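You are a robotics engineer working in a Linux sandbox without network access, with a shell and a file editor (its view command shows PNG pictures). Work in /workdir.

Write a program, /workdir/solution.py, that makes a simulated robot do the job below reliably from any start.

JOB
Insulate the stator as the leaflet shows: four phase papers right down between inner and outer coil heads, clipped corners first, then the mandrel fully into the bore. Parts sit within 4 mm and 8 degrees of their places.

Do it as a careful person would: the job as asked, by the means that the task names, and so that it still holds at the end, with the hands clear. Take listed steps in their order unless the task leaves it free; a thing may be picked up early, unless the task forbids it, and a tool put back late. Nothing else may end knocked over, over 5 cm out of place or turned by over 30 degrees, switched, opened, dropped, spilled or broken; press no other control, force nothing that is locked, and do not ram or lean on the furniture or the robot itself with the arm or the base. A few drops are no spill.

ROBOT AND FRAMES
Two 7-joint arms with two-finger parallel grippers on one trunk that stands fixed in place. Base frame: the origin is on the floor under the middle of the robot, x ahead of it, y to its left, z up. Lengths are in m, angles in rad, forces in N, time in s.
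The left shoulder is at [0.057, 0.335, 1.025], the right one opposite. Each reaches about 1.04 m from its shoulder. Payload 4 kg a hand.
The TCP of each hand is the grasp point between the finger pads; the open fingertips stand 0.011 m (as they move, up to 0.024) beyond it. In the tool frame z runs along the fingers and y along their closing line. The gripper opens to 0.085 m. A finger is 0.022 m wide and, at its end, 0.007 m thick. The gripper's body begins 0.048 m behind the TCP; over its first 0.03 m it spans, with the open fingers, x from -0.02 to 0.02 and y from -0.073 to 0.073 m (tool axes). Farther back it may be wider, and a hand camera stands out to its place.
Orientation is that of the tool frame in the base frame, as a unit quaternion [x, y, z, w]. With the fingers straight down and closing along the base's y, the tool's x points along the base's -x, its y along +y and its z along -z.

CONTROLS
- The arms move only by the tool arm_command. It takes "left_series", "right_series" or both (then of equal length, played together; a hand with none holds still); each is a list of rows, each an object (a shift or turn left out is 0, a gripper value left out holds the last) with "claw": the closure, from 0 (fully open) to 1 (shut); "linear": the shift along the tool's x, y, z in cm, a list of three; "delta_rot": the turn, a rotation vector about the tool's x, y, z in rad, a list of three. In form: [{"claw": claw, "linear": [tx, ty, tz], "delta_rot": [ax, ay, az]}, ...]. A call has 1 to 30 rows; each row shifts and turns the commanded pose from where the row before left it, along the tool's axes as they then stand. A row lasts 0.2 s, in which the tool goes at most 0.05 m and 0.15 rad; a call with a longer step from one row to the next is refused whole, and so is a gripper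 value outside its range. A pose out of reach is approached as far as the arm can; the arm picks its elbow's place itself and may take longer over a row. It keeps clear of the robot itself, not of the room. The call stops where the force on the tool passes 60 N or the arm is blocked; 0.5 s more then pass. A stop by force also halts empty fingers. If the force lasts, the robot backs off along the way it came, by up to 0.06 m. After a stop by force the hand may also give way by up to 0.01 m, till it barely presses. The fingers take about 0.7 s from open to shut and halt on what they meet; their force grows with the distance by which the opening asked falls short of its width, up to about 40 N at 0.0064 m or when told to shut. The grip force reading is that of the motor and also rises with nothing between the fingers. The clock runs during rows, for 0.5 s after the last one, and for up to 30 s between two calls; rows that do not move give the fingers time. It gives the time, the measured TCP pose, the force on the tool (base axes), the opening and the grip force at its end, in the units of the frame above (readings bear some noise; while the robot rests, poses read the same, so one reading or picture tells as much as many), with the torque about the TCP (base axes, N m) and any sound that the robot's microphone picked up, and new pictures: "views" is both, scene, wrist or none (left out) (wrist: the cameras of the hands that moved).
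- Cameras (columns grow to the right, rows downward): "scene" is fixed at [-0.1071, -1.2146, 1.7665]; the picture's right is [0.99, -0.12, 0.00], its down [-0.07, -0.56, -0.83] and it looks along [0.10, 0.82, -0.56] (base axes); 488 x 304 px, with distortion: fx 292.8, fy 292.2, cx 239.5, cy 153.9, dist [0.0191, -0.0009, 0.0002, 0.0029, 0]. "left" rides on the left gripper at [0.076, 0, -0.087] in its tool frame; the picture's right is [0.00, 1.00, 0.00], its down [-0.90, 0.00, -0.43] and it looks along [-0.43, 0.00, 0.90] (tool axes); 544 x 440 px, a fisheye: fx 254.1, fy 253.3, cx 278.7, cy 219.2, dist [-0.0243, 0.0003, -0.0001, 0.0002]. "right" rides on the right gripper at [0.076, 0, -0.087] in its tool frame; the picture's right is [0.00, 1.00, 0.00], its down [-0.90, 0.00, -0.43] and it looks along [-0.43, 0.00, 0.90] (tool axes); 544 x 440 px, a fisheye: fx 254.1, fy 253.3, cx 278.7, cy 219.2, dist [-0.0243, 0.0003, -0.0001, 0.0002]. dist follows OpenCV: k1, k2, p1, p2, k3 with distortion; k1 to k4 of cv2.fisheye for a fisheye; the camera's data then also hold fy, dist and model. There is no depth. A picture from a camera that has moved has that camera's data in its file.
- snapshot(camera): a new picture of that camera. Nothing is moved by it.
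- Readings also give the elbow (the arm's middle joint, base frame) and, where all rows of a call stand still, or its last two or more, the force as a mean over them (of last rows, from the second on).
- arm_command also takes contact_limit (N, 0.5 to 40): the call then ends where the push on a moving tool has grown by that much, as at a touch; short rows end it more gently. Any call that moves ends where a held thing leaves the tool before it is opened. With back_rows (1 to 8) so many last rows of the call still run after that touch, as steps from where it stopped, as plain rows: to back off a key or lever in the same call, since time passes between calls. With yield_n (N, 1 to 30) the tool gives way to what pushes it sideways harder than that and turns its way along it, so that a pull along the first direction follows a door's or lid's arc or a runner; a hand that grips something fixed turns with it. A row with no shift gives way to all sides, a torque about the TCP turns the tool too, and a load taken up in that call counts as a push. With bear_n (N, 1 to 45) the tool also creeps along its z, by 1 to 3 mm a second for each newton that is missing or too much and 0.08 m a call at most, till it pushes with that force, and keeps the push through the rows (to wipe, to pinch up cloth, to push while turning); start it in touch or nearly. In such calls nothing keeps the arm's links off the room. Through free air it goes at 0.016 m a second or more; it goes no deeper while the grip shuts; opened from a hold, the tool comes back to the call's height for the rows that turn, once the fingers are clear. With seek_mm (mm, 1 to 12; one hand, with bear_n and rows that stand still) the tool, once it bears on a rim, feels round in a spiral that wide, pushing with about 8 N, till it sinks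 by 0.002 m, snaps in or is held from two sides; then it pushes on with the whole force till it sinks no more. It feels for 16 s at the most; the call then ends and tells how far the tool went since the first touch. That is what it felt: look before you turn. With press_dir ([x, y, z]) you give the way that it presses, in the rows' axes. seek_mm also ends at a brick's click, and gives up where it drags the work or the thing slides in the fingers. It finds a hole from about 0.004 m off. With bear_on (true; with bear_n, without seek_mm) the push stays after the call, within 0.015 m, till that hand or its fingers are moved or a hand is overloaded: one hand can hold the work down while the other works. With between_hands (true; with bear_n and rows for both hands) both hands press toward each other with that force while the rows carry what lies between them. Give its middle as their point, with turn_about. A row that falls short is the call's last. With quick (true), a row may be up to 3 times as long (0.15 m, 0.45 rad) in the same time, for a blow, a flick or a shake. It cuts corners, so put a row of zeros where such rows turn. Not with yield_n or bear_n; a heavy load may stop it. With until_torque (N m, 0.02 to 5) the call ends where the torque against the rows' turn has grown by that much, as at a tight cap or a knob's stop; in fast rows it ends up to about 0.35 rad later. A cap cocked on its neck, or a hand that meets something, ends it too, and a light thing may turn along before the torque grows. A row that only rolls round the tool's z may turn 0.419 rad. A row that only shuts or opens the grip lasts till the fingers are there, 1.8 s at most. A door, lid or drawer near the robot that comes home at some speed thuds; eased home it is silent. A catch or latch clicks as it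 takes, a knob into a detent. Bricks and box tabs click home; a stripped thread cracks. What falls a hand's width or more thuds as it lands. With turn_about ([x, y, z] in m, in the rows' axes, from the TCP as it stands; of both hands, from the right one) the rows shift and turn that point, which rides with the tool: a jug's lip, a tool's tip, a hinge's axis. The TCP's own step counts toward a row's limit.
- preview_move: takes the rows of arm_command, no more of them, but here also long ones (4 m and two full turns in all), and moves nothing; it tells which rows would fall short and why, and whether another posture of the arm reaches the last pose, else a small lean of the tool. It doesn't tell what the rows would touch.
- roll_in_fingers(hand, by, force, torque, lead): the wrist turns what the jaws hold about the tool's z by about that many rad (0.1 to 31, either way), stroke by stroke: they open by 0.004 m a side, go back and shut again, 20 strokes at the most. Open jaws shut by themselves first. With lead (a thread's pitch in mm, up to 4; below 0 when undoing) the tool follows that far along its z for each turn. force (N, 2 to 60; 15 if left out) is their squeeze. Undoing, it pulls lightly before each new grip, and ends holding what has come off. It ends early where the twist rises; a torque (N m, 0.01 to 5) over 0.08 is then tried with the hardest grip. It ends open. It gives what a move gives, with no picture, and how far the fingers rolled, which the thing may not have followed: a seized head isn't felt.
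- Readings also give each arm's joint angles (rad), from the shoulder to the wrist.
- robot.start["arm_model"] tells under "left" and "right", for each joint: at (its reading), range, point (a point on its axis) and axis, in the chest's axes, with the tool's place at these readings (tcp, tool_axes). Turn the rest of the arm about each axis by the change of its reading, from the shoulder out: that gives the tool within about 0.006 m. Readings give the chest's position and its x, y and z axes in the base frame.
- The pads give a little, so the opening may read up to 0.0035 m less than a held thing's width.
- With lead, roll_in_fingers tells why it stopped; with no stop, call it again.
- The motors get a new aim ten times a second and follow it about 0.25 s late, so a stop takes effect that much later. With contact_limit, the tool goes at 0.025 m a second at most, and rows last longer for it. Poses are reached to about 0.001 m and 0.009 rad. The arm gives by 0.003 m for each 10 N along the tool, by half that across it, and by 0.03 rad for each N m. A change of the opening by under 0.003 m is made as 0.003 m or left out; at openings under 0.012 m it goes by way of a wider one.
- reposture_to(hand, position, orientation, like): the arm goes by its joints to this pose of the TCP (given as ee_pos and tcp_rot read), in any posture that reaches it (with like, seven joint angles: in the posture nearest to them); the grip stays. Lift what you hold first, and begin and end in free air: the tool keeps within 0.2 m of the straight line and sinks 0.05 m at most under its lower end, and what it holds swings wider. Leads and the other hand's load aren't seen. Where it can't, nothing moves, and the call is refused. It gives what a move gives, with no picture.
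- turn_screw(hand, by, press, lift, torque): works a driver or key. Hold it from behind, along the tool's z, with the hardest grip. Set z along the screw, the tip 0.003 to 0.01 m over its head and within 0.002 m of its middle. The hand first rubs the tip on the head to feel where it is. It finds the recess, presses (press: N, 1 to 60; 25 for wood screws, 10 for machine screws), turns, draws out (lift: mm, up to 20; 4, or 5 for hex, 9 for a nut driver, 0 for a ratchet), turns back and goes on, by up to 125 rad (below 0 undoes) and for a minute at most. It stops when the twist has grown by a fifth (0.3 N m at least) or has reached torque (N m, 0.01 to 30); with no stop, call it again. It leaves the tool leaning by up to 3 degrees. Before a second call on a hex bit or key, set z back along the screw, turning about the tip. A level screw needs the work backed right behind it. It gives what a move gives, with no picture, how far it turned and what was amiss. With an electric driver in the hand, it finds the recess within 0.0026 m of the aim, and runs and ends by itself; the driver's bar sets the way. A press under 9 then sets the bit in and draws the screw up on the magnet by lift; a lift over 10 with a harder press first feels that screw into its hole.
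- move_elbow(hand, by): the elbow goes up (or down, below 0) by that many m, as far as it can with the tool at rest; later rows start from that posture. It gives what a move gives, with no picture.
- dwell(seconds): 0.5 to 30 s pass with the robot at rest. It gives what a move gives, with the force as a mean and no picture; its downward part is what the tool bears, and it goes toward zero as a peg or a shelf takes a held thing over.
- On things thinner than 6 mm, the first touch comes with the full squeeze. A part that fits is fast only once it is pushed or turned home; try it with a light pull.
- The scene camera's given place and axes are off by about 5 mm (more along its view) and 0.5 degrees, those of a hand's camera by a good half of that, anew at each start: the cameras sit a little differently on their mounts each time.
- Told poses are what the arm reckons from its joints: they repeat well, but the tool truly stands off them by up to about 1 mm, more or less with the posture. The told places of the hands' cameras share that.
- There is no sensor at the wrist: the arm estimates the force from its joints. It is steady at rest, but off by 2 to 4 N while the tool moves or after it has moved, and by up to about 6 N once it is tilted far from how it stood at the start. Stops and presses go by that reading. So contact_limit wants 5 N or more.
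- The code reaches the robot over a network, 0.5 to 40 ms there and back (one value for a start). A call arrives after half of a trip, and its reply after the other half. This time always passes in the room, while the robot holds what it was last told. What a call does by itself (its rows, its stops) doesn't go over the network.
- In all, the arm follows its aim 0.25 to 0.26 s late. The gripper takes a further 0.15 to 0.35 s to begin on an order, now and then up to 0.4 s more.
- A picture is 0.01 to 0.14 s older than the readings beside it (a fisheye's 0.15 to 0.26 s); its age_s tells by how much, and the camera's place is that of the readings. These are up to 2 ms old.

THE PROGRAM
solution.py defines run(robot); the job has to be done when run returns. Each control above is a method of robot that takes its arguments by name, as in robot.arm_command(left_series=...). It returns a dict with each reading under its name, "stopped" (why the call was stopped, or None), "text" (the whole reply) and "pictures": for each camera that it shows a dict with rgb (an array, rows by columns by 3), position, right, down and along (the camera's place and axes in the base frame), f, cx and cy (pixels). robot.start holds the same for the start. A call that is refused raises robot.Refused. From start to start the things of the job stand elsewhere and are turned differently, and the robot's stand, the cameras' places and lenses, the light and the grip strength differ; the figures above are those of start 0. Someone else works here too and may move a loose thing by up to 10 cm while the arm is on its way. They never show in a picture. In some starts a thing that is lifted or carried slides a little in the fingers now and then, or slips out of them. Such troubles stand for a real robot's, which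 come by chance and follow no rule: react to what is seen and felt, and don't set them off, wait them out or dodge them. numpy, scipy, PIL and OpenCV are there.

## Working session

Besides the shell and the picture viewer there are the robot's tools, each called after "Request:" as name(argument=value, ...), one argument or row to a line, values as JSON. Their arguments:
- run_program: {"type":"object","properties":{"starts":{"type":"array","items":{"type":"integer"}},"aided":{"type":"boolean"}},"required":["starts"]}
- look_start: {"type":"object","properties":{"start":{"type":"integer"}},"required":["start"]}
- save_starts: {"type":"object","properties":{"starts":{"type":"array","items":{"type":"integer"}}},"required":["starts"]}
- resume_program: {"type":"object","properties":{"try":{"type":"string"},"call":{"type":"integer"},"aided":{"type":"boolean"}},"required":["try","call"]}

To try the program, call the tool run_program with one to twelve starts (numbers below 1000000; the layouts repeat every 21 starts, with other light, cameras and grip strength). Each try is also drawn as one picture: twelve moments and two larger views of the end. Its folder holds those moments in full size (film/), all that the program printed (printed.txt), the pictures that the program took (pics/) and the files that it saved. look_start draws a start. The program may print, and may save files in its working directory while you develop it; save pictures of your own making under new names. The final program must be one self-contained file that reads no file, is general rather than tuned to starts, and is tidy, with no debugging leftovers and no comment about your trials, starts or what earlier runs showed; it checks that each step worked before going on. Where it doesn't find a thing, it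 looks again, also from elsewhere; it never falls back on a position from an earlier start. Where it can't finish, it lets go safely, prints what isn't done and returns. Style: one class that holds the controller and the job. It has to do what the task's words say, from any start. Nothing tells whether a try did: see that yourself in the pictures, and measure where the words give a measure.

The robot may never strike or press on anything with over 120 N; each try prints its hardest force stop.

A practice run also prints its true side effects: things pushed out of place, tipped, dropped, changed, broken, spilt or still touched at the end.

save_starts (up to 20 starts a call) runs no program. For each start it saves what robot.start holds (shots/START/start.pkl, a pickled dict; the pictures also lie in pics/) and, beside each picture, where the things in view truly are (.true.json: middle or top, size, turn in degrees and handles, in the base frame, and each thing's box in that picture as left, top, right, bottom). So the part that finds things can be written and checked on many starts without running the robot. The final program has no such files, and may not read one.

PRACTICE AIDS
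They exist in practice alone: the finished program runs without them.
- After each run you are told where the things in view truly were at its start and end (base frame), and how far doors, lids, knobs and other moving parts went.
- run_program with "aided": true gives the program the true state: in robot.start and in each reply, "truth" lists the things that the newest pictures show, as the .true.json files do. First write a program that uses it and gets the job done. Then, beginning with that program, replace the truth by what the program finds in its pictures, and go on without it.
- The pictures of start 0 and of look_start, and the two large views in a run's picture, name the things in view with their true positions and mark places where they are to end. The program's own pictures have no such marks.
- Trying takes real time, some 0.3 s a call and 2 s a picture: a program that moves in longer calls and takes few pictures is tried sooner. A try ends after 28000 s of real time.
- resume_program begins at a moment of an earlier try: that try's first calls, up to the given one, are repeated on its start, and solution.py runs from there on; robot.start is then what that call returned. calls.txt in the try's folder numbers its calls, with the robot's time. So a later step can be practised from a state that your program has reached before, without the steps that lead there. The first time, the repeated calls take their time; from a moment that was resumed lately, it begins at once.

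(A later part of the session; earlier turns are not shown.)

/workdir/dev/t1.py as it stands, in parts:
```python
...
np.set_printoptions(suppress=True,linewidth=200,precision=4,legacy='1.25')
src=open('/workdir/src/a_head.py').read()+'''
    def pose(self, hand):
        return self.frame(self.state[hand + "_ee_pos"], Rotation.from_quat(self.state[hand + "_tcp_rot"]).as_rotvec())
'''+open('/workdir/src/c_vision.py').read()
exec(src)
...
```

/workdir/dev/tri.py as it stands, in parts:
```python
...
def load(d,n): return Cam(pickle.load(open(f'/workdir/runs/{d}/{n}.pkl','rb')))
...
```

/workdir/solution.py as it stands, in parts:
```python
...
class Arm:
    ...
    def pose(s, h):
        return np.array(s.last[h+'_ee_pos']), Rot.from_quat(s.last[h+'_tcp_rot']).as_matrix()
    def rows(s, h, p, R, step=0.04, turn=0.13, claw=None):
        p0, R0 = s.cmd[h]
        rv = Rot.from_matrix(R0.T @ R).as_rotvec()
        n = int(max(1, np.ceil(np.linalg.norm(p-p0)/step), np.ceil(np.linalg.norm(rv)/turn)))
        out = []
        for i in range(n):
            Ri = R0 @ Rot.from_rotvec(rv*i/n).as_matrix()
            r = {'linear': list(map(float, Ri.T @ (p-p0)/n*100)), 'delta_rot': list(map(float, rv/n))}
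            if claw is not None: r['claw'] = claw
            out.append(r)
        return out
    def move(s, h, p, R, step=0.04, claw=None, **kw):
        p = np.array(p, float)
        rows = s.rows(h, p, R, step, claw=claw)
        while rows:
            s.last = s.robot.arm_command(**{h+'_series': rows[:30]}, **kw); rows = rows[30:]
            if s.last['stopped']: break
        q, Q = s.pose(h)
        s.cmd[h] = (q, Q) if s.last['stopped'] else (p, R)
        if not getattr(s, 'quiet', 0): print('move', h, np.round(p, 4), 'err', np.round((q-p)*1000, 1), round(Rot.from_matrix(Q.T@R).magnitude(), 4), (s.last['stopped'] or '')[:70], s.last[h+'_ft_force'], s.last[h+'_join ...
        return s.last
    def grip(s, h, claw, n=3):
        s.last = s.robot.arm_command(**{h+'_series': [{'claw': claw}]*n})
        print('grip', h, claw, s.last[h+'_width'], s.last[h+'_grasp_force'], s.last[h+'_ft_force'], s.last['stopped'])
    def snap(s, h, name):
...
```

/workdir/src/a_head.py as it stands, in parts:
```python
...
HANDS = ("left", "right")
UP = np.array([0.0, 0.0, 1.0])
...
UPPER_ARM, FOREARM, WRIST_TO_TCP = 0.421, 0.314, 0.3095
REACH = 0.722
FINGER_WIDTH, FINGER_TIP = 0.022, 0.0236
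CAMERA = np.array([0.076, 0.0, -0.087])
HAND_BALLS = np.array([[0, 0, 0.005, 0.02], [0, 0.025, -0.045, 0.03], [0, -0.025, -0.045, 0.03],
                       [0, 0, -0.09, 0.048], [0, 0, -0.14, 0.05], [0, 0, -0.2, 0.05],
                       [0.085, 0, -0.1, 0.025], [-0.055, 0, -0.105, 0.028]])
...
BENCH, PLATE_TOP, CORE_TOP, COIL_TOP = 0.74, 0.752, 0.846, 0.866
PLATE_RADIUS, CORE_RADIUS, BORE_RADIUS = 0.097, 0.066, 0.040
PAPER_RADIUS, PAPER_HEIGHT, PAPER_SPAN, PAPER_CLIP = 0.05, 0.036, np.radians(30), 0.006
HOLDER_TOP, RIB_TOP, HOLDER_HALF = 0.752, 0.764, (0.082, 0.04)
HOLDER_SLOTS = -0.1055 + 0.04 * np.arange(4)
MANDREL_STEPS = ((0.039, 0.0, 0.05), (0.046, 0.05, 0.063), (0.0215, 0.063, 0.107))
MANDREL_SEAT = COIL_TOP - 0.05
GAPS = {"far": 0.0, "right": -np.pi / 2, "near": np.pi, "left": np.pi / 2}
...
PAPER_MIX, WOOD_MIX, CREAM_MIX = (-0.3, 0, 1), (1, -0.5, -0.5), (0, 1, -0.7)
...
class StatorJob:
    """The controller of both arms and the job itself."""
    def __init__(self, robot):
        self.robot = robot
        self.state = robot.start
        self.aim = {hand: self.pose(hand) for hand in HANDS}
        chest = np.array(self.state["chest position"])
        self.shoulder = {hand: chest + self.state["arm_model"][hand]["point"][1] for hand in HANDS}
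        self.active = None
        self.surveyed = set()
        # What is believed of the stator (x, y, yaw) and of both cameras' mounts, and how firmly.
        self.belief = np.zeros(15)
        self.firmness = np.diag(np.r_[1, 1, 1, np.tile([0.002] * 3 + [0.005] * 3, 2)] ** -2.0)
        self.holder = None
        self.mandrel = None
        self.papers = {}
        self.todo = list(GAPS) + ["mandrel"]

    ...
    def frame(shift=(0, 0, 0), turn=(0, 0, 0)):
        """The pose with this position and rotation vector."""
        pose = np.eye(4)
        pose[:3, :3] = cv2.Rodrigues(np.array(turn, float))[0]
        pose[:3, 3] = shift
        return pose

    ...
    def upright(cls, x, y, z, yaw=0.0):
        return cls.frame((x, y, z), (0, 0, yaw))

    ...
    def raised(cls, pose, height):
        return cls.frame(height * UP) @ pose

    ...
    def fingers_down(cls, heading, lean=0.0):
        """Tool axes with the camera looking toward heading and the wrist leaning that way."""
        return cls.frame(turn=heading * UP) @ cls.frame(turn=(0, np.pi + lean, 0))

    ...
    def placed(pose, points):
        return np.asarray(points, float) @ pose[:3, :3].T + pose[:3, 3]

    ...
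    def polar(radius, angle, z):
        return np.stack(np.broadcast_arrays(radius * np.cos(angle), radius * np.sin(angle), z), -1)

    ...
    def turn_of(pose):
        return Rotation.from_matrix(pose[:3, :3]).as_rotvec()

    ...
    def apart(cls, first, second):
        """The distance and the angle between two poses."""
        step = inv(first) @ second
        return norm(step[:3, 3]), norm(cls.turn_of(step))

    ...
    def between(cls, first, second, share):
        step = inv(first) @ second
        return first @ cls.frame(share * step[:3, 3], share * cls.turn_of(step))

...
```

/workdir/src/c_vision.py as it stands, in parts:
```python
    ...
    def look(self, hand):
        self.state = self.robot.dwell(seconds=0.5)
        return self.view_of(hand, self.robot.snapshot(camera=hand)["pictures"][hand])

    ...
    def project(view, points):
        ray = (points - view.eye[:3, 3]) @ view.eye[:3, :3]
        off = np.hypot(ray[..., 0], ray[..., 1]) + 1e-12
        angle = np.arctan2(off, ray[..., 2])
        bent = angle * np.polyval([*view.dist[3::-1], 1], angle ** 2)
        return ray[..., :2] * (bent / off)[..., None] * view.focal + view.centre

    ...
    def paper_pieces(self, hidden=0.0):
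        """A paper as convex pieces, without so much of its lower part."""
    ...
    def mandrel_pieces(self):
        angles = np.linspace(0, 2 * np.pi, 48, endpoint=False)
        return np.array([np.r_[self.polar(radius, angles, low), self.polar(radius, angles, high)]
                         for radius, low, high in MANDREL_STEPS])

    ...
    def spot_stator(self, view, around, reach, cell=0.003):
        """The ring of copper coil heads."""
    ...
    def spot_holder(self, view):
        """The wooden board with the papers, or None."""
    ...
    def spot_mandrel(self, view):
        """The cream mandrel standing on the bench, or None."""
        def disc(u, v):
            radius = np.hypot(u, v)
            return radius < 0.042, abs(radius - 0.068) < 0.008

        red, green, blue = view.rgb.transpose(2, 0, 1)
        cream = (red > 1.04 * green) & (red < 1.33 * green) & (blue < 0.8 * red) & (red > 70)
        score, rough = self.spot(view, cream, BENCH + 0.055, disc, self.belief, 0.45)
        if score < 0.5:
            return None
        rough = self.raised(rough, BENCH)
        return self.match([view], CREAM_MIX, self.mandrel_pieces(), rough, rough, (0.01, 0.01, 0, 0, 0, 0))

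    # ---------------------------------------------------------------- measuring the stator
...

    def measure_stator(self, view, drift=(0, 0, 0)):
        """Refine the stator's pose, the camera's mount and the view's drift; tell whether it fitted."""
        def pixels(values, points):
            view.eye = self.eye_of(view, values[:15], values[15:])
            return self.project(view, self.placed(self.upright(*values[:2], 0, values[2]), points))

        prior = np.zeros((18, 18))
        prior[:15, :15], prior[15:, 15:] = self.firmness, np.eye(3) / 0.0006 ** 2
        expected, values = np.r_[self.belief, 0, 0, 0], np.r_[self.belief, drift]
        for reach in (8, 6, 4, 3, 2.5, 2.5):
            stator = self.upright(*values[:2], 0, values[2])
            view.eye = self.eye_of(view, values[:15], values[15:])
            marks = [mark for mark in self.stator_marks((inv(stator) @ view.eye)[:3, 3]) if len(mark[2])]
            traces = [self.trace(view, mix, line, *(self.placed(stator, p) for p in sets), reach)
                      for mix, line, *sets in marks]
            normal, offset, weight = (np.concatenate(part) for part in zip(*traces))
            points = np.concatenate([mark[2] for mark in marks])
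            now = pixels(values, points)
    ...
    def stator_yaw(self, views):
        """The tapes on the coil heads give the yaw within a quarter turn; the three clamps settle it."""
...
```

View /workdir/pics/a.png

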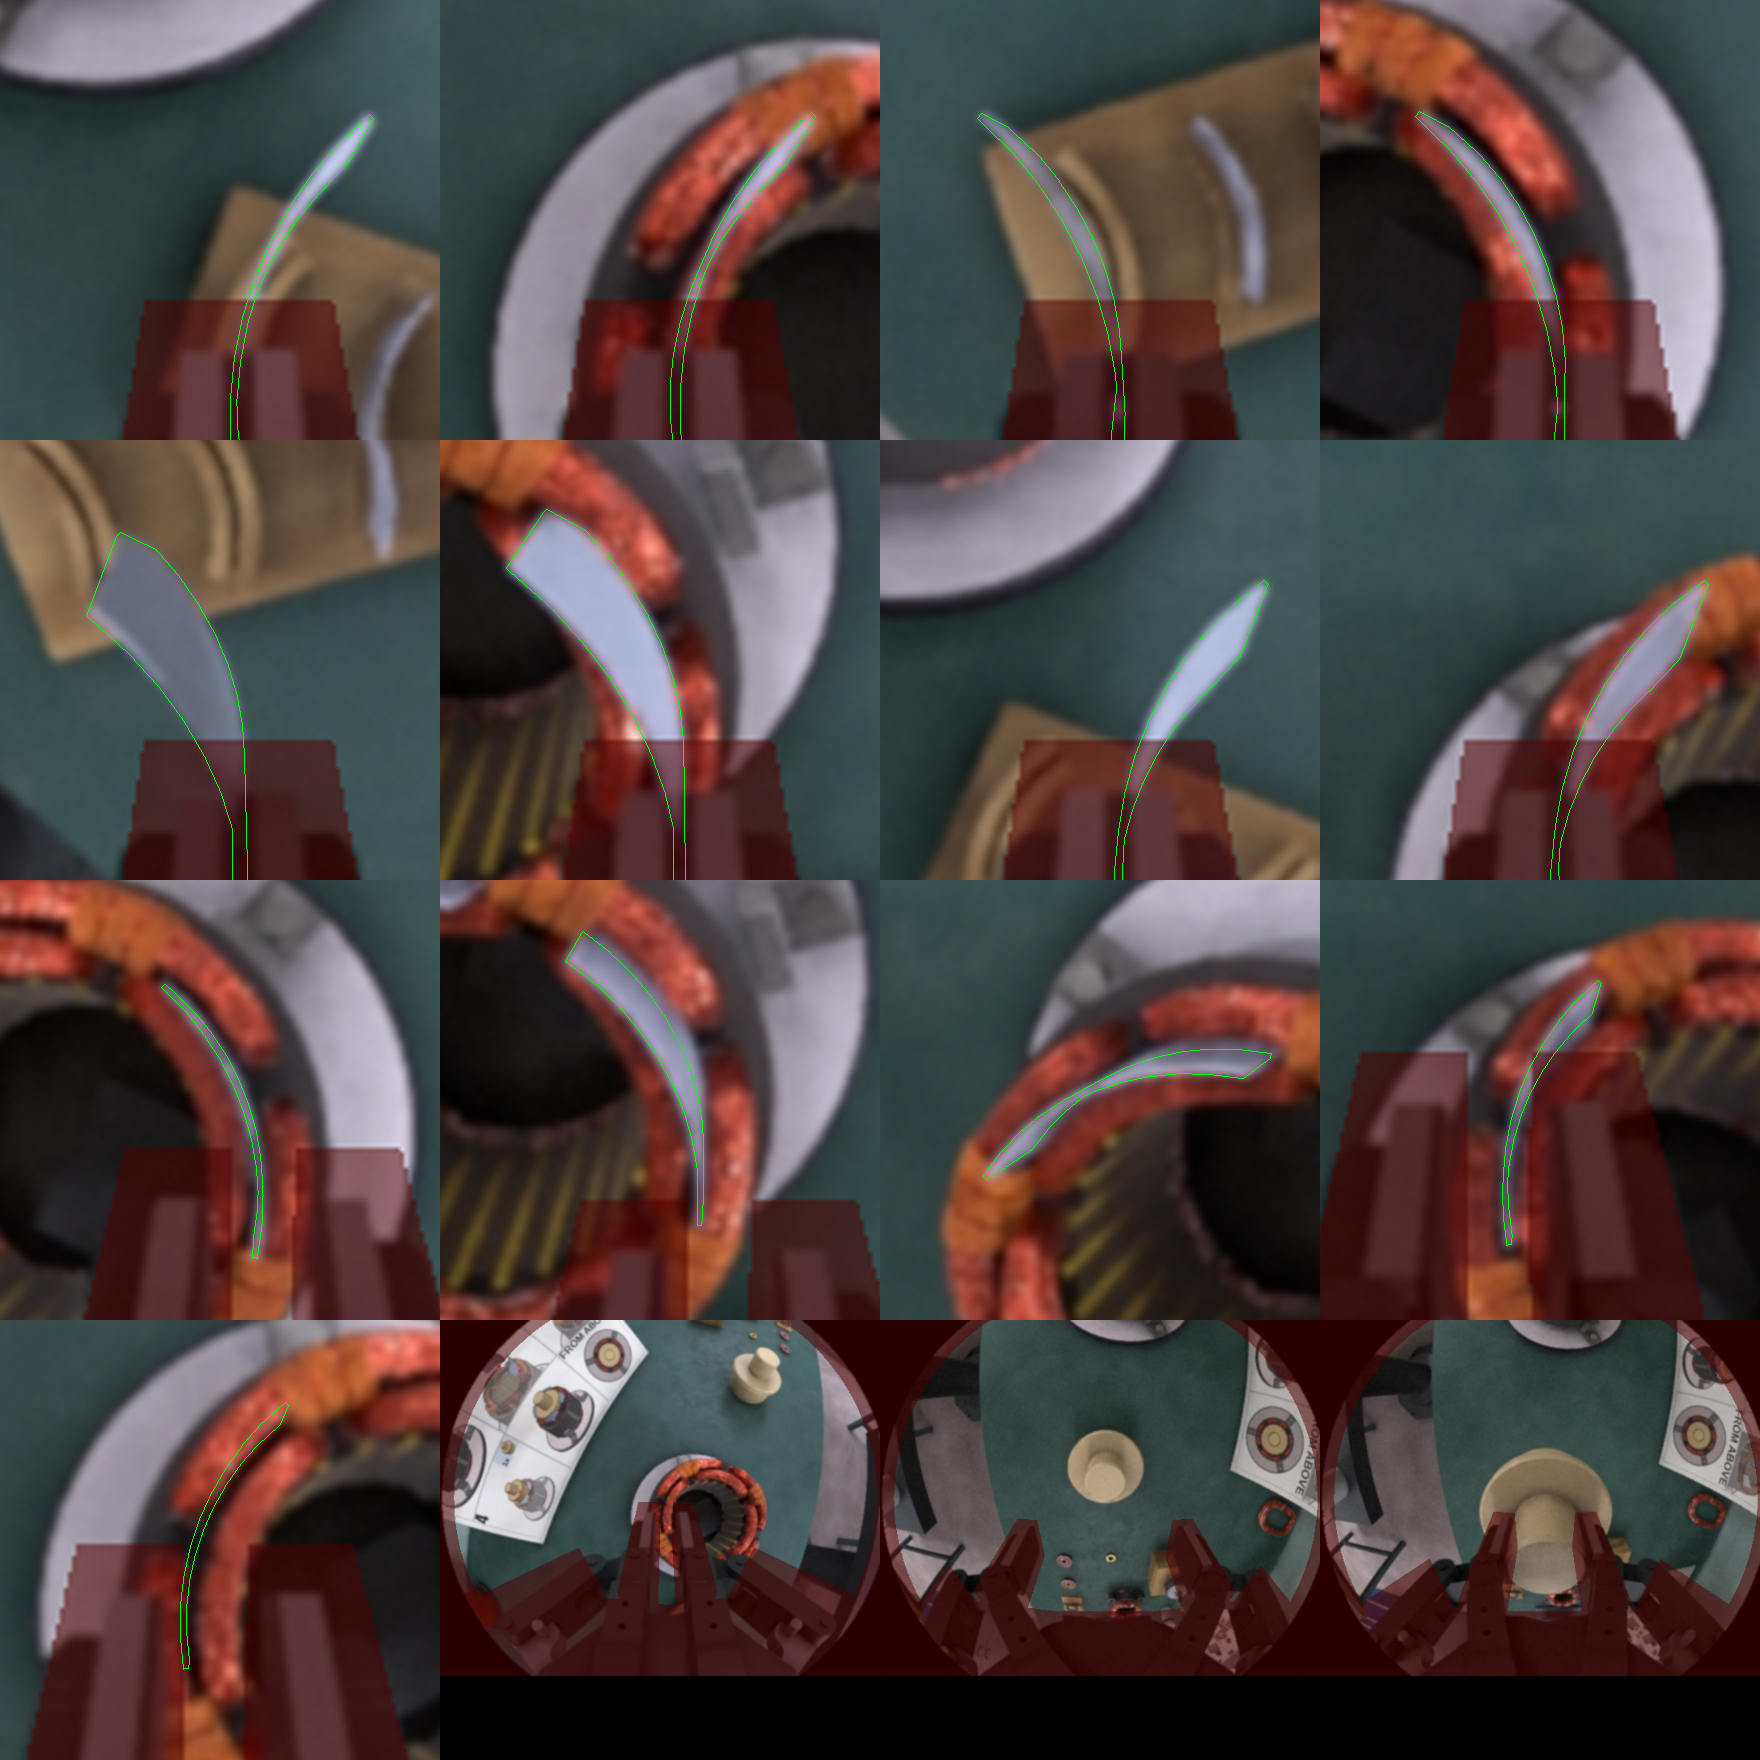

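```bash
cd /workdir && cat > src/b_motion.py <<'E'
    # ---------------------------------------------------------------- moving the arms

    def pose(self, hand):
        turn = Rotation.from_quat(self.state[hand + "_tcp_rot"]).as_rotvec()
        return self.frame(self.state[hand + "_ee_pos"], turn)

    def posture(self, hand, tool):
        """The wrist's distance from the shoulder, its bend and its roll, with the elbow up."""
        wrist = tool[:3, 3] - WRIST_TO_TCP * tool[:3, 2] - self.shoulder[hand]
        distance = norm(wrist)
        out = wrist / distance
        up = UP - out * out[2]
        cosine = min((UPPER_ARM ** 2 + distance ** 2 - FOREARM ** 2) / (2 * UPPER_ARM * distance), 1)
        forearm = (wrist - UPPER_ARM * (cosine * out + np.sqrt(1 - cosine ** 2) * up / norm(up))) @ tool[:3, :3]
        return distance, np.arccos(forearm[2] / norm(forearm)), np.arctan2(forearm[1], forearm[0])

    def strain(self, hand, tool, rise=0.0):
        """How awkward the pose is for the arm, also so much higher; huge where it is out of reach."""
        cost = 0.0
        for height in {0.0, rise}:
            distance, bend, roll = self.posture(hand, self.raised(tool, height))
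            over = np.maximum([(distance - 0.66) / 0.04, (0.42 - distance) / 0.07, (0.65 - bend) / 0.2,
                               (bend - 1.7) / 0.15, (abs(roll) - 2.2) / 0.35], 0)
            beyond = distance > REACH or bend > 1.95 or abs(roll) > 2.85
            cost = max(cost, over @ over + 100 * beyond)
        return cost

    def crowding(self, tool, mandrel_too=True):
        """How near the hand comes to the stator and the mandrel; huge where it would touch."""
        posts = [(self.stator, CORE_RADIUS + 0.002, CORE_TOP + PAPER_HEIGHT), (self.stator, PLATE_RADIUS, 0.79)]
        if mandrel_too and self.mandrel is not None:
            posts.append((self.mandrel, MANDREL_STEPS[1][0], self.mandrel[2, 3] + MANDREL_STEPS[2][2]))
        balls = self.placed(tool, HAND_BALLS[:, :3])
        room = min(np.min(np.hypot(np.maximum(norm(balls[:, :2] - post[:2, 3], axis=1) - radius, 0),
                                   np.maximum(balls[:, 2] - top, 0)) - HAND_BALLS[:, 3])
                   for post, radius, top in posts)
        return (max(0.03 - room, 0) / 0.012) ** 2 + 100 * (room < 0.005)

    def homeward(self, hand, point):
        """The heading from a point toward the hand's shoulder."""
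        return np.arctan2(self.shoulder[hand][1] - point[1], self.shoulder[hand][0] - point[0])

    def within_reach(self, hand, tool):
        """The pose, drawn level toward the shoulder as far as the arm needs."""
        wrist = tool[:3, 3] - WRIST_TO_TCP * tool[:3, 2] - self.shoulder[hand]
        excess = max(1 - np.sqrt(REACH ** 2 - wrist[2] ** 2) / norm(wrist[:2]), 0)
        return self.frame(-excess * wrist * (1, 1, 0)) @ tool

    def line(self, start, goal, pace):
        distance, angle = self.apart(start, goal)
        count = int(max(distance / pace, angle / min(0.12, 10 * pace))) + 1
        return [self.between(start, goal, (row + 1) / count) for row in range(count)]

    def sweep(self, hand, start, goal, pace):
        """Poses from start to goal that turn the wrist the way that keeps it off its roll limit."""
        def parts(tool):
            axis = np.cross(-UP, tool[:3, 2])
            swing = axis / (norm(axis) + 1e-12) * np.arctan2(norm(axis), -tool[2, 2])
            level = self.frame(turn=-swing) @ tool
            return np.r_[tool[:3, 3], swing, np.arctan2(-level[1, 0], -level[0, 0])]

        def nearest(angle, wanted):
            return angle + 2 * np.pi * np.round((wanted - angle) / (2 * np.pi))

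        joint = self.state[hand + "_joint angles"][6] * (1 if hand == "right" else -1)
        roll = self.posture(hand, goal)[2] - nearest(self.posture(hand, start)[2], joint)
        first = parts(start)
        change = parts(goal) - first
        change[6] = nearest(change[6], roll)
        count = int(max(norm(change[:3]) / pace, norm(change[3:]) / 0.11)) + 1
        path = [start]
        for at in first + np.outer(np.arange(1, count + 1) / count, change):
            tool = self.within_reach(hand, self.frame(at[:3], at[3:6]) @ self.fingers_down(at[6]))
            path += self.line(path[-1], tool, 0.048)
        return path[1:]

    def play(self, hand, path, **options):
        """Run the tool through the poses; tell whether it got to the last one."""
        steps = [inv(before) @ after for before, after in zip([self.aim[hand]] + path, path)]
        rows = [{"linear": (100 * step[:3, 3]).tolist(), "delta_rot": self.turn_of(step).tolist()}
                for step in steps]
        for first in range(0, len(rows), 30):
            self.state = self.robot.arm_command(**{hand + "_series": rows[first:first + 30]}, **options)
            if self.state["stopped"]:
                break
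        here = self.pose(hand)
        distance, angle = self.apart(here, path[-1])
        arrived = not self.state["stopped"] and distance < 0.006 and angle < 0.04
        self.aim[hand] = self.between(path[-1], here, 0.4) if arrived else here
        return arrived

    def move(self, hand, goal, pace=0.02, **options):
        return self.play(hand, self.line(self.aim[hand], goal, pace), **options)

    def settle(self, hand, goal):
        """A short move that is repeated until the tool stands close to its goal."""
        for _ in range(3):
            arrived = self.move(hand, goal, 0.005)
            distance, angle = self.apart(self.pose(hand), goal)
            if not arrived or distance + 0.05 * angle < 0.001:
                break
        return arrived

    def fly(self, hand, goal, level=0.96, pace=0.04):
        """Go up to the level, across at or above it, and down to the goal."""
        start = self.aim[hand]
        up, over = (self.within_reach(hand, self.raised(tool, max(level - tool[2, 3], 0))) for tool in (start, goal))
        path = self.line(start, up, pace) + [up] + self.sweep(hand, up, over, pace) + [over]
        return self.play(hand, path + self.line(over, goal, 0.03))

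    def open_to(self, hand, width):
        row = {"claw": float(np.clip(1 - width / 0.085, 0, 1))}
        self.state = self.robot.arm_command(**{hand + "_series": [row, row]})

    def holds(self, hand, least, most):
        return least < self.state[hand + "_width"] < most and self.state[hand + "_grasp_force"] > 10

    def park(self, hand):
        """Take the hand up and out to its own side."""
        place = self.shoulder[hand] + (0.28, 0.12 * np.sign(self.shoulder[hand][1]), 0.1)
        self.fly(hand, self.frame(place) @ self.fingers_down(self.homeward(hand, place)), level=0.99)

    def use(self, hand):
        """Make room for this hand."""
        if hand != self.active:
            self.park(HANDS[1 - HANDS.index(hand)])
            self.active = hand

    def look_at(self, hand, target, distance, turn=0.0):
        """Take a picture of the target from above, with the hand turned so far from its easiest heading."""
        choices = []
        for lean, share in itertools.product(np.radians(np.arange(0, 46, 5)), (1, 0.75, 0.5, 0)):
            tool = self.fingers_down(self.homeward(hand, target) + share * turn, lean)
            tool[:3, 3] = target - self.placed(tool, CAMERA + distance * np.array([-0.13, 0, 0.99]))
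            choices.append((self.strain(hand, tool) + (lean / 0.35 - 1) ** 2 + 3 * (1 - share), tool))
        self.use(hand)
        self.fly(hand, self.within_reach(hand, min(choices, key=lambda choice: choice[0])[1]), level=0.94)
        return self.look(hand)

E
cat > src/d_job.py <<'E'
    # ---------------------------------------------------------------- searching

    def nearer_hand(self, point):
        return min(HANDS, key=lambda hand: norm(self.shoulder[hand][:2] - point[:2]))

    def overviews(self, hand, hint=None):
        """Pictures of the bench from ever new places, beginning with the hinted one."""
        across = self.homeward(hand, self.belief) + np.pi / 2
        places = [np.r_[self.belief[:2], BENCH] + self.polar(0.22, across + turn, 0)
                  for turn in (np.pi, 0, -np.pi / 2)]
        if hint is not None:
            places = [np.r_[hint[:2, 3], BENCH]] + sorted(places, key=lambda at: norm(at[:2] - hint[:2, 3]))
        for place in places:
            yield self.look_at(hand, place, 0.33)

    def find_stator(self):
        """Find the stator, and with it first hints of where the holder and the mandrel stand."""
        def searching():
            yield [self.view_of(hand, self.robot.start["pictures"][hand]) for hand in HANDS]
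            for x, y in ((0.62, 0.1), (0.6, -0.3), (0.55, 0.5), (0.35, -0.7), (0.35, 0.7)):
                target = np.array([x, y, BENCH])
                yield [self.look_at(self.nearer_hand(target), target, 0.42)]

        for views in searching():
            score, stator = max((self.spot_stator(view, (0.5, 0), 0.8) for view in views), key=lambda s: s[0])
            if score < 0.3:
                continue
            self.belief[:2] = stator[:2, 3]
            self.holder = next((pose for pose in map(self.spot_holder, views) if pose is not None), None)
            self.mandrel = next((pose for pose in map(self.spot_mandrel, views) if pose is not None), None)
            middle = stator if self.holder is None else (stator + self.holder) / 2
            if self.survey(self.nearer_hand(middle[:3, 3])):
                return
        raise RuntimeError("the stator was not found")

    def survey(self, hand):
        """Look at the stator from three sides, which also calibrates this hand's camera."""
        sightings = []
        for turn in (-1.1, 0.0, 1.1):
            view = self.look_at(hand, np.r_[self.belief[:2], COIL_TOP], 0.21, turn)
            score, centre = self.spot_stator(view, self.belief, 0.14, 0.002)
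            if score > 0.5:
                sightings.append((view, centre))
                if not self.surveyed:
                    self.belief[:2] = np.mean([centre[:2, 3] for _, centre in sightings], 0)
        if sightings and not self.surveyed:
            self.belief[2] = self.stator_yaw(sightings)
        views = [view for view, centre in sightings if self.measure_stator(view, centre)]
        if views:
            self.surveyed.add(hand)
        return views

    def match_in_holder(self, view, pose):
        """The paper that stands near this pose in the holder, or None."""
        fit = self.match([view], PAPER_MIX, self.paper_pieces(RIB_TOP - HOLDER_TOP), pose,
                         pose @ self.frame((PAPER_RADIUS, 0, 0)), (0.002, 0.002, 0, 0, 0, 0.03), (3, 2, 1))
        near = self.apart(*(at @ self.frame((PAPER_RADIUS, 0, 0)) for at in (pose, fit.pose)))[0] < 0.008
        return fit.pose if near and fit.contrast > 28 and fit.likeness > 0.65 else None

    def find_papers(self):
        """Find the holder and the papers that still stand in it."""
        wanted = len(self.todo) - 1
        self.papers = []
        for view in self.overviews(self.active, self.holder):
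            holder = self.spot_holder(view)
            if holder is None:
                continue
            for flip in (0, np.pi):
                slots = [holder @ self.upright(0, 0, HOLDER_TOP, flip) @ self.frame((x, 0, 0)) for x in HOLDER_SLOTS]
                papers = [pose for pose in (self.match_in_holder(view, slot) for slot in slots) if pose is not None]
                if len(papers) > len(self.papers):
                    self.holder, self.papers = holder, papers
            if len(self.papers) >= wanted:
                return
        if not self.papers:
            raise RuntimeError("no paper was found in the holder")

    def find_mandrel(self):
        for view in self.overviews(self.active, self.mandrel):
            mandrel = self.spot_mandrel(view)
            if mandrel is not None:
                self.mandrel = mandrel
                return
        raise RuntimeError("the mandrel was not found")

    # ---------------------------------------------------------------- the papers

    def paper_grip(self, side, lean, along):
        """The tool's pose in a paper's frame: a leaning pinch of its upper edge, so far along to one side."""
        depth = 0.0125
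        before = min(FINGER_WIDTH * np.cos(lean), depth / np.tan(lean))
        after = min(depth * np.tan(lean), (PAPER_SPAN - along) * PAPER_RADIUS)
        angle = side * (along + (after - before) / 2 / PAPER_RADIUS)
        heading = angle + side * np.pi / 2
        radius = PAPER_RADIUS - (before + after) ** 2 / (16 * PAPER_RADIUS)
        corner = self.polar(radius, angle, PAPER_HEIGHT - depth) + self.polar((before - after) / 2, heading, 0)
        return self.frame(corner) @ self.fingers_down(heading, lean) @ self.frame((FINGER_WIDTH / 2, 0, -FINGER_TIP))

    def grip_choices(self):
        """Each hand with each grip, and a cost that favours a good view along the paper into the gap."""
        for hand, side, lean, along in itertools.product(HANDS, (1, -1), range(5, 51, 5), (30, 20, 10, 0)):
            cost = ((lean - 23) / 20) ** 2 + (30 - along) / 12 + 2 * (hand != self.active)
            yield cost, hand, self.paper_grip(side, np.radians(lean), np.radians(along))

    def plan_paper(self, gap):
        """Choose the hand, paper and grip for this gap so that the other gaps can be served too."""
        gaps = ([gap] + [other for other in self.todo if other in GAPS and other != gap])[:len(self.papers)]
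        choices = list(self.grip_choices())
        pick = np.array([[cost + self.strain(hand, paper @ grip, 0.04) + self.crowding(paper @ grip)
                          for cost, hand, grip in choices] for paper in self.papers])
        place = np.array([[self.strain(hand, self.seat(name) @ grip, 0.035) for _, hand, grip in choices]
                          for name in gaps])
        costs = pick[:, None] + place[None]
        best = costs.min(2)
        order = min(itertools.permutations(range(len(self.papers)), len(gaps)),
                    key=lambda papers: best[papers, range(len(gaps))].sum())
        if best[order[0], 0] >= 100:
            raise RuntimeError(f"no paper can be brought to the {gap} gap")
        _, hand, grip = choices[costs[order[0], 0].argmin()]
        return hand, order[0], grip

    def holds_paper(self, hand):
        return self.holds(hand, 0.0004, 0.006)

    def pinch(self, hand, tool):
        """Lower the open fingers over a paper and shut them; tell whether they hold it."""
        if self.settle(hand, self.raised(tool, 0.018)) and self.move(hand, tool, 0.004, contact_limit=7):
            self.open_to(hand, 0)
            if self.holds_paper(hand):
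                return True
            self.open_to(hand, 0.02)
        self.move(hand, self.raised(self.aim[hand], 0.03))
        return False

    def take_paper(self, gap):
        """Draw a paper out of the holder; give the hand and its grip."""
        for _ in range(5):
            if not self.papers:
                self.find_papers()
            hand, index, grip = self.plan_paper(gap)
            if hand not in self.surveyed:
                self.survey(hand)
            self.use(hand)
            self.open_to(hand, 0.02)
            if self.fly(hand, self.raised(self.papers[index] @ grip, 0.04)):
                paper = self.match_in_holder(self.look(hand), self.papers[index])
                if paper is not None and self.pinch(hand, paper @ grip):
                    del self.papers[index]
                    self.move(hand, self.raised(self.aim[hand], 0.03), 0.006)
                    if self.holds_paper(hand):
                        return hand, grip
            self.papers = []
        raise RuntimeError("no paper could be taken from the holder")

    def regard_held_paper(self, hand, grip, hidden=0.0):
        """Measure the stator and the paper in the fingers; give the true grip and the arm's drift."""
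        view = self.look(hand)
        self.measure_stator(view)
        tool = self.frame(view.drift) @ view.tool
        fit = self.match([view], PAPER_MIX, self.paper_pieces(hidden), tool @ inv(grip),
                         tool @ self.frame((0, 0, 0.017)), (0.004, 0.0007, 0.002, 0.012, 0.05, 0.025))
        return (inv(fit.pose) @ tool if fit.likeness > 0.7 else grip), view.drift

    def insert_paper(self, hand, gap, grip):
        """Lower the held paper into its gap and let go; False if it was lost on the way."""
        hover = COIL_TOP - CORE_TOP + 0.01
        self.fly(hand, self.raised(self.seat(gap) @ grip, hover + 0.005), pace=0.03)
        for aside in (0, 0, 0.0015, -0.0015, 0.003, -0.003):
            for _ in range(3):
                if not self.holds_paper(hand):
                    return False
                grip, drift = self.regard_held_paper(hand, grip)
                goal = self.frame(-drift) @ self.seat(gap) @ self.frame((aside, 0, 0)) @ grip
                off = self.pose(hand)[:2, 3] - goal[:2, 3]
                self.settle(hand, self.raised(goal, hover))
                if norm(off) < 0.0025:
                    break
            self.move(hand, self.raised(goal, -0.001), 0.002, contact_limit=6)
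            if not self.holds_paper(hand):
                return False
            if self.pose(hand)[2, 3] - goal[2, 3] < 0.011:
                self.let_paper_go(hand)
                return True
            self.move(hand, self.raised(goal, hover), 0.005)
        raise RuntimeError(f"the paper does not go into the {gap} gap")

    def let_paper_go(self, hand):
        self.open_to(hand, 0.013)
        self.move(hand, self.within_reach(hand, self.raised(self.aim[hand], 0.045)), 0.01)

    def match_in_gap(self, views, gap):
        """The pose of the paper in this gap, or None if none stands there."""
        seat = self.seat(gap)
        fit = self.match(views, PAPER_MIX, self.paper_pieces(COIL_TOP - CORE_TOP - 0.003), seat, seat,
                         (0.0007, 0.0007, 0.001, 0, 0, 0.1))
        return fit.pose if fit.contrast > 35 and fit.likeness > 0.6 else None

    def misplacement(self, gap, paper):
        middle = (0.0467, 0, PAPER_HEIGHT / 2)
        return norm(self.placed(paper, middle) - self.placed(self.seat(gap), middle))

    def insulate(self, gap):
        for _ in range(3):
            hand, grip = self.take_paper(gap)
            if self.insert_paper(hand, gap, grip):
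                view = self.look(hand)
                self.measure_stator(view)
                paper = self.match_in_gap([view], gap)
                self.todo.remove(gap)
                return
            raise RuntimeError("a paper was lost")

    # ---------------------------------------------------------------- the mandrel

    def plan_mandrel(self):
        """Choose the hand and the tool poses, in the mandrel's frame, at the bench and at the bore."""
        seat = self.upright(*self.belief[:2], MANDREL_SEAT)
        plans = []
        for hand, lean in itertools.product(HANDS, np.radians(np.arange(0, 46, 5))):
            grips = [self.frame(0.091 * UP) @ self.fingers_down(heading, lean)
                     for heading in np.radians(np.arange(0, 360, 10))]
            pick = [self.strain(hand, self.mandrel @ grip, 0.07) + self.crowding(self.mandrel @ grip, False)
                    + 0.1 * abs(self.posture(hand, self.mandrel @ grip)[2]) for grip in grips]
            place = [self.strain(hand, seat @ grip, 0.08) + 0.1 * abs(self.posture(hand, seat @ grip)[2])
                     for grip in grips]
            plans.append((min(pick) + min(place) + 2 * lean, hand, grips[np.argmin(pick)], grips[np.argmin(place)]))
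        cost, *plan = min(plans, key=lambda plan: plan[0])
        if cost >= 100:
            raise RuntimeError("the mandrel is out of reach")
        return plan

    def holds_mandrel(self, hand):
        return self.holds(hand, 0.036, 0.048)

    def match_mandrel(self, view, pose, spread, pivot=None):
        fit = self.match([view], CREAM_MIX, self.mandrel_pieces(), pose, pose if pivot is None else pivot, spread)
        return fit.pose if fit.contrast > 12 and fit.likeness > 0.6 else None

    def take_mandrel(self):
        """Grip the mandrel by its knob; give the hand and the grip with which it goes into the bore."""
        for _ in range(5):
            hand, pick, place = self.plan_mandrel()
            self.use(hand)
            self.open_to(hand, 0.085)
            if self.fly(hand, self.raised(self.mandrel @ pick, 0.055)):
                mandrel = self.match_mandrel(self.look(hand), self.mandrel, (0.004, 0.004, 0, 0, 0, 0))
                if mandrel is not None and self.apart(mandrel, self.mandrel)[0] < 0.015:
                    self.settle(hand, self.raised(mandrel @ pick, 0.04))
                    if self.move(hand, mandrel @ pick, 0.005, contact_limit=10):
                        self.open_to(hand, 0)
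                        if self.holds_mandrel(hand):
                            return hand, place
                        self.open_to(hand, 0.085)
            self.find_mandrel()
        raise RuntimeError("the mandrel could not be gripped")

    def insert_mandrel(self, hand, grip):
        """Lower the held mandrel into the bore until its collar rests; False if it was lost on the way."""
        hover = CORE_TOP + PAPER_HEIGHT + 0.01 - MANDREL_SEAT
        seat = self.upright(*self.belief[:2], MANDREL_SEAT)
        self.move(hand, self.raised(self.aim[hand], 0.02), 0.007)
        self.fly(hand, self.raised(seat @ grip, hover), level=0.995, pace=0.025)
        for aside in ((0, 0), (0, 0), (0.002, 0), (-0.002, 0), (0, 0.002), (0, -0.002)):
            if not self.holds_mandrel(hand):
                return False
            view = self.look(hand)
            held = self.match_mandrel(view, view.tool @ inv(grip), (0.003, 0.0005, 0.003, 0.005, 0.015, 0), view.tool)
            if held is not None:
                grip = inv(held) @ view.tool
            goal = self.frame((*aside, 0)) @ seat @ grip
            self.settle(hand, self.raised(goal, hover - 0.005))
            self.move(hand, self.raised(goal, -0.006), 0.004, contact_limit=14)
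            if self.pose(hand)[2, 3] - goal[2, 3] < 0.005:
                self.open_to(hand, 0.06)
                self.move(hand, self.within_reach(hand, self.raised(self.aim[hand], 0.06)), 0.015)
                return True
            self.move(hand, self.raised(goal, hover), 0.01)
        raise RuntimeError("the mandrel does not go into the bore")

    def fit_mandrel(self):
        self.use(self.nearer_hand((self.stator if self.mandrel is None else self.mandrel)[:3, 3]))
        views = self.survey(self.active)
        for gap in GAPS:
            self.match_in_gap(views, gap)
        self.find_mandrel()
        hand, grip = self.take_mandrel()
        if not self.insert_mandrel(hand, grip):
            raise RuntimeError("the mandrel was lost")
        view = self.look_at(hand, np.r_[self.belief[:2], COIL_TOP], 0.25)
        self.measure_stator(view)
        self.match_mandrel(view, self.upright(*self.belief[:2], MANDREL_SEAT), (0.002, 0.002, 0.01, 0, 0, 0))
        self.todo.remove("mandrel")

    # ---------------------------------------------------------------- the job

    def run(self):
        try:
            self.find_stator()
            for gap in GAPS:
                self.insulate(gap)
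            self.fit_mandrel()
        except (RuntimeError, self.robot.Refused) as trouble:
            print(f"Stopped: {trouble}. Not done: {', '.join(self.todo)}.")
        if self.active:
            self.park(self.active)


def run(robot):
    StatorJob(robot).run()
E
python3 - <<'E'
s=open('/workdir/src/c_vision.py').read()
s=s.replace('''def measure_stator(self, view, drift=(0, 0, 0)):''','''def measure_stator(self, view, seen_at=None):''')
s=s.replace('''        expected, values = np.r_[self.belief, 0, 0, 0], np.r_[self.belief, drift]
''','''        expected = np.r_[self.belief, 0, 0, 0]
        values = expected.copy()
        if seen_at is not None:
            values[15:17] = self.belief[:2] - seen_at[:2, 3]
''')
s=s.replace('''        return self.match([view], CREAM_MIX, self.mandrel_pieces(), rough, rough, (0.01, 0.01, 0, 0, 0, 0))
''','''        return self.match_mandrel(view, rough, (0.01, 0.01, 0, 0, 0, 0))
''')
open('/workdir/src/c_vision.py','w').write(s)
s=open('/workdir/src/a_head.py').read()
s=s.replace("self.papers = {}","self.papers = []")
open('/workdir/src/a_head.py','w').write(s)
E
cat > dev/wrap.py <<'E'


# ======================= development wrapper (not part of the final program) =======================
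import pickle, traceback
np.set_printoptions(suppress=True, linewidth=200, precision=4, legacy="1.25")


class Recorder:
    def __init__(s, robot):
        s._r = robot; s.start = robot.start; s.Refused = robot.Refused; s.log = [('start', {}, s.pack(robot.start))]; s.truth = robot.start.get('truth', [])
    def pack(s, r):
        r = dict(r); r['pictures'] = {k: dict(p, rgb=cv2.imencode('.jpg', p['rgb'], [cv2.IMWRITE_JPEG_QUALITY, 97, cv2.IMWRITE_JPEG_SAMPLING_FACTOR, 0x111111])[1].tobytes()) for k, p in r.get('pictures', {}).items() if k != 'scene'}
        return r
    def __getattr__(s, name):
        def call(**kw):
            r = getattr(s._r, name)(**kw); s.log.append((name, kw, s.pack(r))); s.truth = r.get('truth', s.truth)
            return r
        return call


class Dev(StatorJob):
    count = 0
    def say(s, *a): print('%3d %6.1f' % (len(s.robot.log) - 1, s.state['time_s']), *a)
    def play(s, hand, path, **o):
        ok = super().play(hand, path, **o); here = s.pose(hand)
        if not ok or o or len(path) > 8:
            s.say('play', hand, len(path), o or '', 'ok' if ok else 'NOT', path[-1][:3, 3].round(3), 'err', ((here - path[-1])[:3, 3] * 1000).round(1), round(s.apart(here, path[-1])[1], 3), s.state[hand + '_ft_force'], s.state[hand + '_width'],
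                  np.round(s.posture(hand, path[-1]), 2), np.round(s.state[hand + '_joint angles'], 1), (s.state['stopped'] or '')[:150])
        return ok
    def open_to(s, hand, w):
        super().open_to(hand, w)
        if w == 0: s.say('shut', s.state[hand + '_width'], s.state[hand + '_grasp_force'], s.state[hand + '_ft_force'], s.state['stopped'] or '')
    def measure_stator(s, view, *a):
        ok = super().measure_stator(view, *a)
        s.say('stator', 'ok' if ok else 'BAD', view.quality, s.belief[:2], round(np.degrees(s.belief[2]), 2), 'cam', (s.belief[3:].reshape(2, 6)[HANDS.index(view.hand)] * 1000).round(1), 'drift', (view.drift * 1000).round(1))
        return ok
    def spot(s, view, mask, height, template, *a, **k):
        r = super().spot(view, mask, height, template, *a, **k)
        s.say('spot', template.__name__, round(r[0], 2), None if r[1] is None else r[1][:2, 3].round(3))
        return r
    def match(s, views, mix, pieces, pose, pivot, spread, *a):
        f = super().match(views, mix, pieces, pose, pivot, spread, *a)
        name, mid = {PAPER_MIX: ('curved', (0.0467, 0, 0.018)), WOOD_MIX: ('holder', (0, 0, 0.752)), CREAM_MIX: ('mandrel', (0, 0, 0.0535))}[mix]
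        c = s.placed(f.pose, mid); d = inv(pivot) @ f.pose @ inv(pose) @ pivot
        T = sorted((t for t in s.robot.truth if name in t['name']), key=lambda t: norm(c - t['centre']))
        yaw = np.degrees(np.arctan2(f.pose[1, 0], f.pose[0, 0]))
        s.say('match', name, c, 'yaw %.1f tilt %.1f' % (yaw, np.degrees(np.arccos(min(1, f.pose[2, 2])))), 'c %d l %.2f' % (f.contrast, f.likeness), 'moved', (d[:3, 3] * 1000).round(1), np.degrees(s.turn_of(d)).round(1),
              *(('TRUE-est', ((T[0]['centre'] - c) * 1000).round(1), T[0]['yaw'], T[0]['tilt']) if T else ()))
        s.fits.append((views[-1].call, [s.project(views[-1], s.placed(f.pose, pieces))][0].astype(np.float32)))
        return f
    def view_of(s, hand, p):
        v = super().view_of(hand, p); v.call = (len(s.robot.log) - 1, hand); return v
    def plan_paper(s, gap):
        r = super().plan_paper(gap); g = r[2]
        s.say('PLAN', gap, r[0], r[1], 'lean %.0f at %.0f' % (np.degrees(np.arccos(-g[2, 2])), np.degrees(np.arctan2(g[1, 3], g[0, 3]))))
        return r
    def plan_mandrel(s):
        r = super().plan_mandrel(); s.say('PLAN mandrel', r[0], 'lean %.0f' % np.degrees(np.arccos(-r[1][2, 2]))); return r


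def run(robot):
    rec = Recorder(robot); job = Dev(rec); job.fits = []
    try:
        job.run()
    except Exception:
        print(traceback.format_exc())
    print('END stator', job.belief[:3], 'todo', job.todo, 'time', job.state['time_s'], 'calls', len(rec.log))
    pickle.dump(dict(log=rec.log, fits=job.fits, belief=job.belief), open('record.pkl', 'wb'))
E
cat > build.sh <<'E'
#!/bin/sh
# build.sh [dev [extra]] : join the parts into solution.py
cd /workdir; cat src/a_head.py src/b_motion.py src/c_vision.py src/d_job.py > solution.py
[ "$1" = dev ] && cat dev/wrap.py $2 >> solution.py
python3 -m py_compile solution.py; python3 -m pyflakes solution.py 2>/dev/null; wc -l solution.py
E
chmod +x build.sh; ./build.sh dev
cat > dev/t4.py <<'E'
exec(open('/workdir/solution.py').read())
import types,time
L=pickle.load(open('/workdir/dev/layouts.pkl','rb'))
for s in range(21):
    st=pickle.load(open(f'/workdir/shots/{s}/start.pkl','rb')); j=StatorJob(types.SimpleNamespace(start=st))
    V=[j.view_of(h,st['pictures'][h]) for h in HANDS]
    sc,S=max((j.spot_stator(v,(0.5,0),0.8) for v in V),key=lambda s:s[0]); j.belief[:2]=S[:2,3]
    H=[j.spot_holder(v) for v in V]; M=[j.spot_mandrel(v) for v in V]
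    e=lambda P,t:[None if p is None else round(norm(p[:2,3]-t),3) for p in P]
    print(s,round(sc,2),e([S],L[s]['stator']),e(H,np.mean(L[s]['papers'],0)),e(M,L[s]['mandrel']),end=' | ')
    j.belief[:2]=np.array(L[s]['stator'])+(0.01,0); j.belief[2]=-np.pi/4 if s==15 else 0
    j.papers=[j.upright(*p,0.752,np.radians(L[s]['yaw']))@j.frame((-0.0467,0,0)) for p in L[s]['papers']]; j.mandrel=j.upright(*L[s]['mandrel'],0.74)
    j.active=j.nearer_hand((j.belief[:2]+np.mean(L[s]['papers'],0))/2)
    t=time.time()
    for gap in GAPS:
        try: h,i,g=j.plan_paper(gap)
        except RuntimeError as x: print(x,end=' '); continue
        print(h[0],i,'%d/%d (%.1f %.1f %.1f)'%(round(np.degrees(np.arccos(-g[2,2]))),np.degrees(np.arctan2(g[1,3],g[0,3])),j.strain(h,j.papers[i]@g,.04),j.crowding(j.papers[i]@g),j.strain(h,j.seat(gap)@g,.035)),end=' '); del j.papers[i]; j.todo.remove(gap); j.active=h
    h,a,b=j.plan_mandrel(); print('| m',h[0],round(np.degrees(np.arccos(-a[2,2]))),round(time.time()-t,1))
E
python3 dev/t4.py
```

```text
961 solution.py
0 0.98 [0.001] [0.724, 0.007] [None, 0.003] | l 1 30/32 (0.0 0.0 0.0) l 1 25/-29 (0.0 0.0 0.0) l 1 25/-29 (0.0 0.0 0.1) l 0 25/29 (0.0 0.0 0.0) | m r 15 0.5
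1 0.99 [0.002] [0.693, 0.677] [None, 0.006] | l 3 35/34 (0.0 0.0 0.0) l 0 30/-32 (0.0 0.0 0.0) r 0 10/-22 (0.0 0.2 0.4) l 0 25/29 (0.0 0.0 0.1) | m r 10 0.5
2 0.99 [0.003] [0.008, 0.003] [None, 0.004] | l 1 25/29 (0.0 0.0 0.0) l 0 25/-29 (0.0 0.0 0.0) l 0 25/-29 (0.0 0.0 0.0) l 0 25/29 (0.0 0.0 0.0) | m r 5 0.5
3 0.99 [0.002] [0.744, 0.755] [0.015, 0.004] | l 3 25/29 (0.2 0.0 0.5) l 0 20/-27 (0.2 0.0 0.1) l 0 15/-24 (0.4 0.0 0.8) l 0 20/27 (0.1 0.0 0.0) | m r 10 0.5
4 0.95 [0.002] [0.733, 0.005] [None, 0.002] | l 2 35/34 (0.0 0.0 0.0) l 0 20/-27 (0.0 0.0 0.0) l 0 25/-29 (0.0 0.0 0.7) l 0 25/29 (0.0 0.0 0.0) | m r 25 0.5
5 0.87 [0.014] [0.47, 0.011] [0.025, 0.003] | l 0 25/29 (0.0 0.0 0.0) l 0 20/-27 (0.0 0.0 0.0) l 0 25/-29 (0.0 0.0 0.0) l 0 25/29 (0.0 0.0 0.0) | m l 15 0.5
6 0.76 [0.012] [0.4, 0.488] [None, 0.004] | l 2 25/29 (0.1 0.0 0.0) l 2 10/-22 (0.3 0.2 0.1) l 0 5/-19 (0.0 0.0 0.0) l 0 15/24 (0.0 0.0 0.0) | m r 15 0.5
7 0.99 [0.021] [0.003, 0.007] [0.005, 0.001] | r 0 25/-29 (0.0 0.0 0.0) r 0 25/-29 (0.0 0.0 0.0) r 0 20/27 (0.0 0.0 0.0) r 0 20/27 (1.2 0.0 0.0) | m r 10 0.5
8 0.85 [0.001] [0.687, 0.009] [0.004, 0.003] | l 2 25/29 (0.0 0.0 0.0) l 0 25/-29 (0.0 0.0 0.0) l 0 25/-29 (0.0 0.0 0.0) l 0 25/29 (0.0 0.0 0.0) | m r 15 0.5
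9 0.83 [0.002] [0.004, 0.672] [None, 0.005] | r 0 25/-29 (0.0 0.0 0.0) r 0 25/-29 (0.0 0.0 0.0) r 0 25/29 (0.0 0.0 0.0) r 0 20/27 (0.2 0.0 0.0) | m r 10 0.5
10 0.99 [0.002] [0.003, 0.003] [None, 0.005] | l 1 30/32 (0.0 0.0 0.1) l 0 25/-29 (0.0 0.0 0.0) l 0 30/-32 (0.0 0.0 0.5) l 0 25/29 (0.0 0.0 0.0) | m r 15 0.5
11 0.57 [0.001] [0.676, 0.012] [0.002, 0.007] | l 2 30/32 (0.0 0.0 0.1) l 0 25/-29 (0.0 0.0 0.0) l 0 20/-27 (0.0 0.0 0.4) l 0 25/29 (0.0 0.0 0.0) | m l 15 0.5
12 0.95 [0.002] [0.007, 0.736] [0.008, None] | l 3 25/29 (0.1 0.0 0.0) l 0 15/-24 (0.0 0.2 0.0) l 0 20/-27 (0.2 0.0 0.0) l 0 20/27 (0.1 0.0 0.0) | m r 15 0.5
13 0.97 [0.001] [None, 0.006] [None, 0.001] | l 2 45/39 (0.0 0.0 0.3) l 2 30/-32 (0.0 0.0 0.0) l 0 30/-2 (0.0 0.0 0.3) l 0 25/29 (0.0 0.0 0.0) | m l 30 0.5
14 1.0 [0.002] [0.745, 0.42] [0.008, 0.004] | l 3 20/27 (0.0 0.0 0.0) l 0 20/-27 (0.1 0.1 0.0) l 0 20/-27 (0.0 0.0 0.0) l 0 15/24 (0.0 0.0 0.0) | m r 5 0.5
15 0.98 [0.002] [0.45, 0.283] [None, 0.006] | r 0 5/-19 (0.0 1.0 0.0) r 2 10/7 (0.0 0.2 0.0) r 0 5/19 (1.8 1.5 0.0) r 0 5/19 (2.5 0.3 0.0) | m r 0 0.5
16 0.96 [0.002] [0.425, 0.403] [None, 0.001] | l 3 45/39 (1.7 0.0 0.0) r 0 25/-29 (0.0 0.0 0.0) r 0 20/27 (0.0 0.0 0.3) r 0 20/27 (1.0 0.0 0.0) | m r 15 0.5
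17 0.94 [0.002] [0.404, 0.376] [0.01, 0.002] | l 1 30/32 (0.0 0.0 0.2) l 0 25/-29 (0.0 0.0 0.0) l 0 20/-27 (0.0 0.0 0.5) l 0 25/29 (0.0 0.0 0.0) | m l 20 0.5
18 0.83 [0.004] [0.404, 0.004] [None, 0.005] | l 2 40/37 (0.0 0.0 0.0) l 1 25/-29 (0.0 0.0 0.0) l 0 30/-12 (0.1 0.0 0.3) l 0 25/29 (0.0 0.0 0.0) | m r 20 0.5
19 0.97 [0.004] [0.431, 0.427] [None, 0.007] | l 2 25/29 (0.0 0.0 0.0) l 0 10/-22 (0.0 0.1 0.1) l 0 5/-19 (0.0 0.5 0.0) l 0 25/29 (0.1 0.0 0.0) | m r 15 0.5
20 0.97 [0.002] [0.716, 0.519] [None, 0.006] | l 3 40/37 (0.6 0.0 0.0) l 0 20/-27 (0.1 0.1 0.2) l 0 15/-14 (0.1 0.2 1.6) l 0 20/27 (0.2 0.0 0.0) | m r 20 0.5
```

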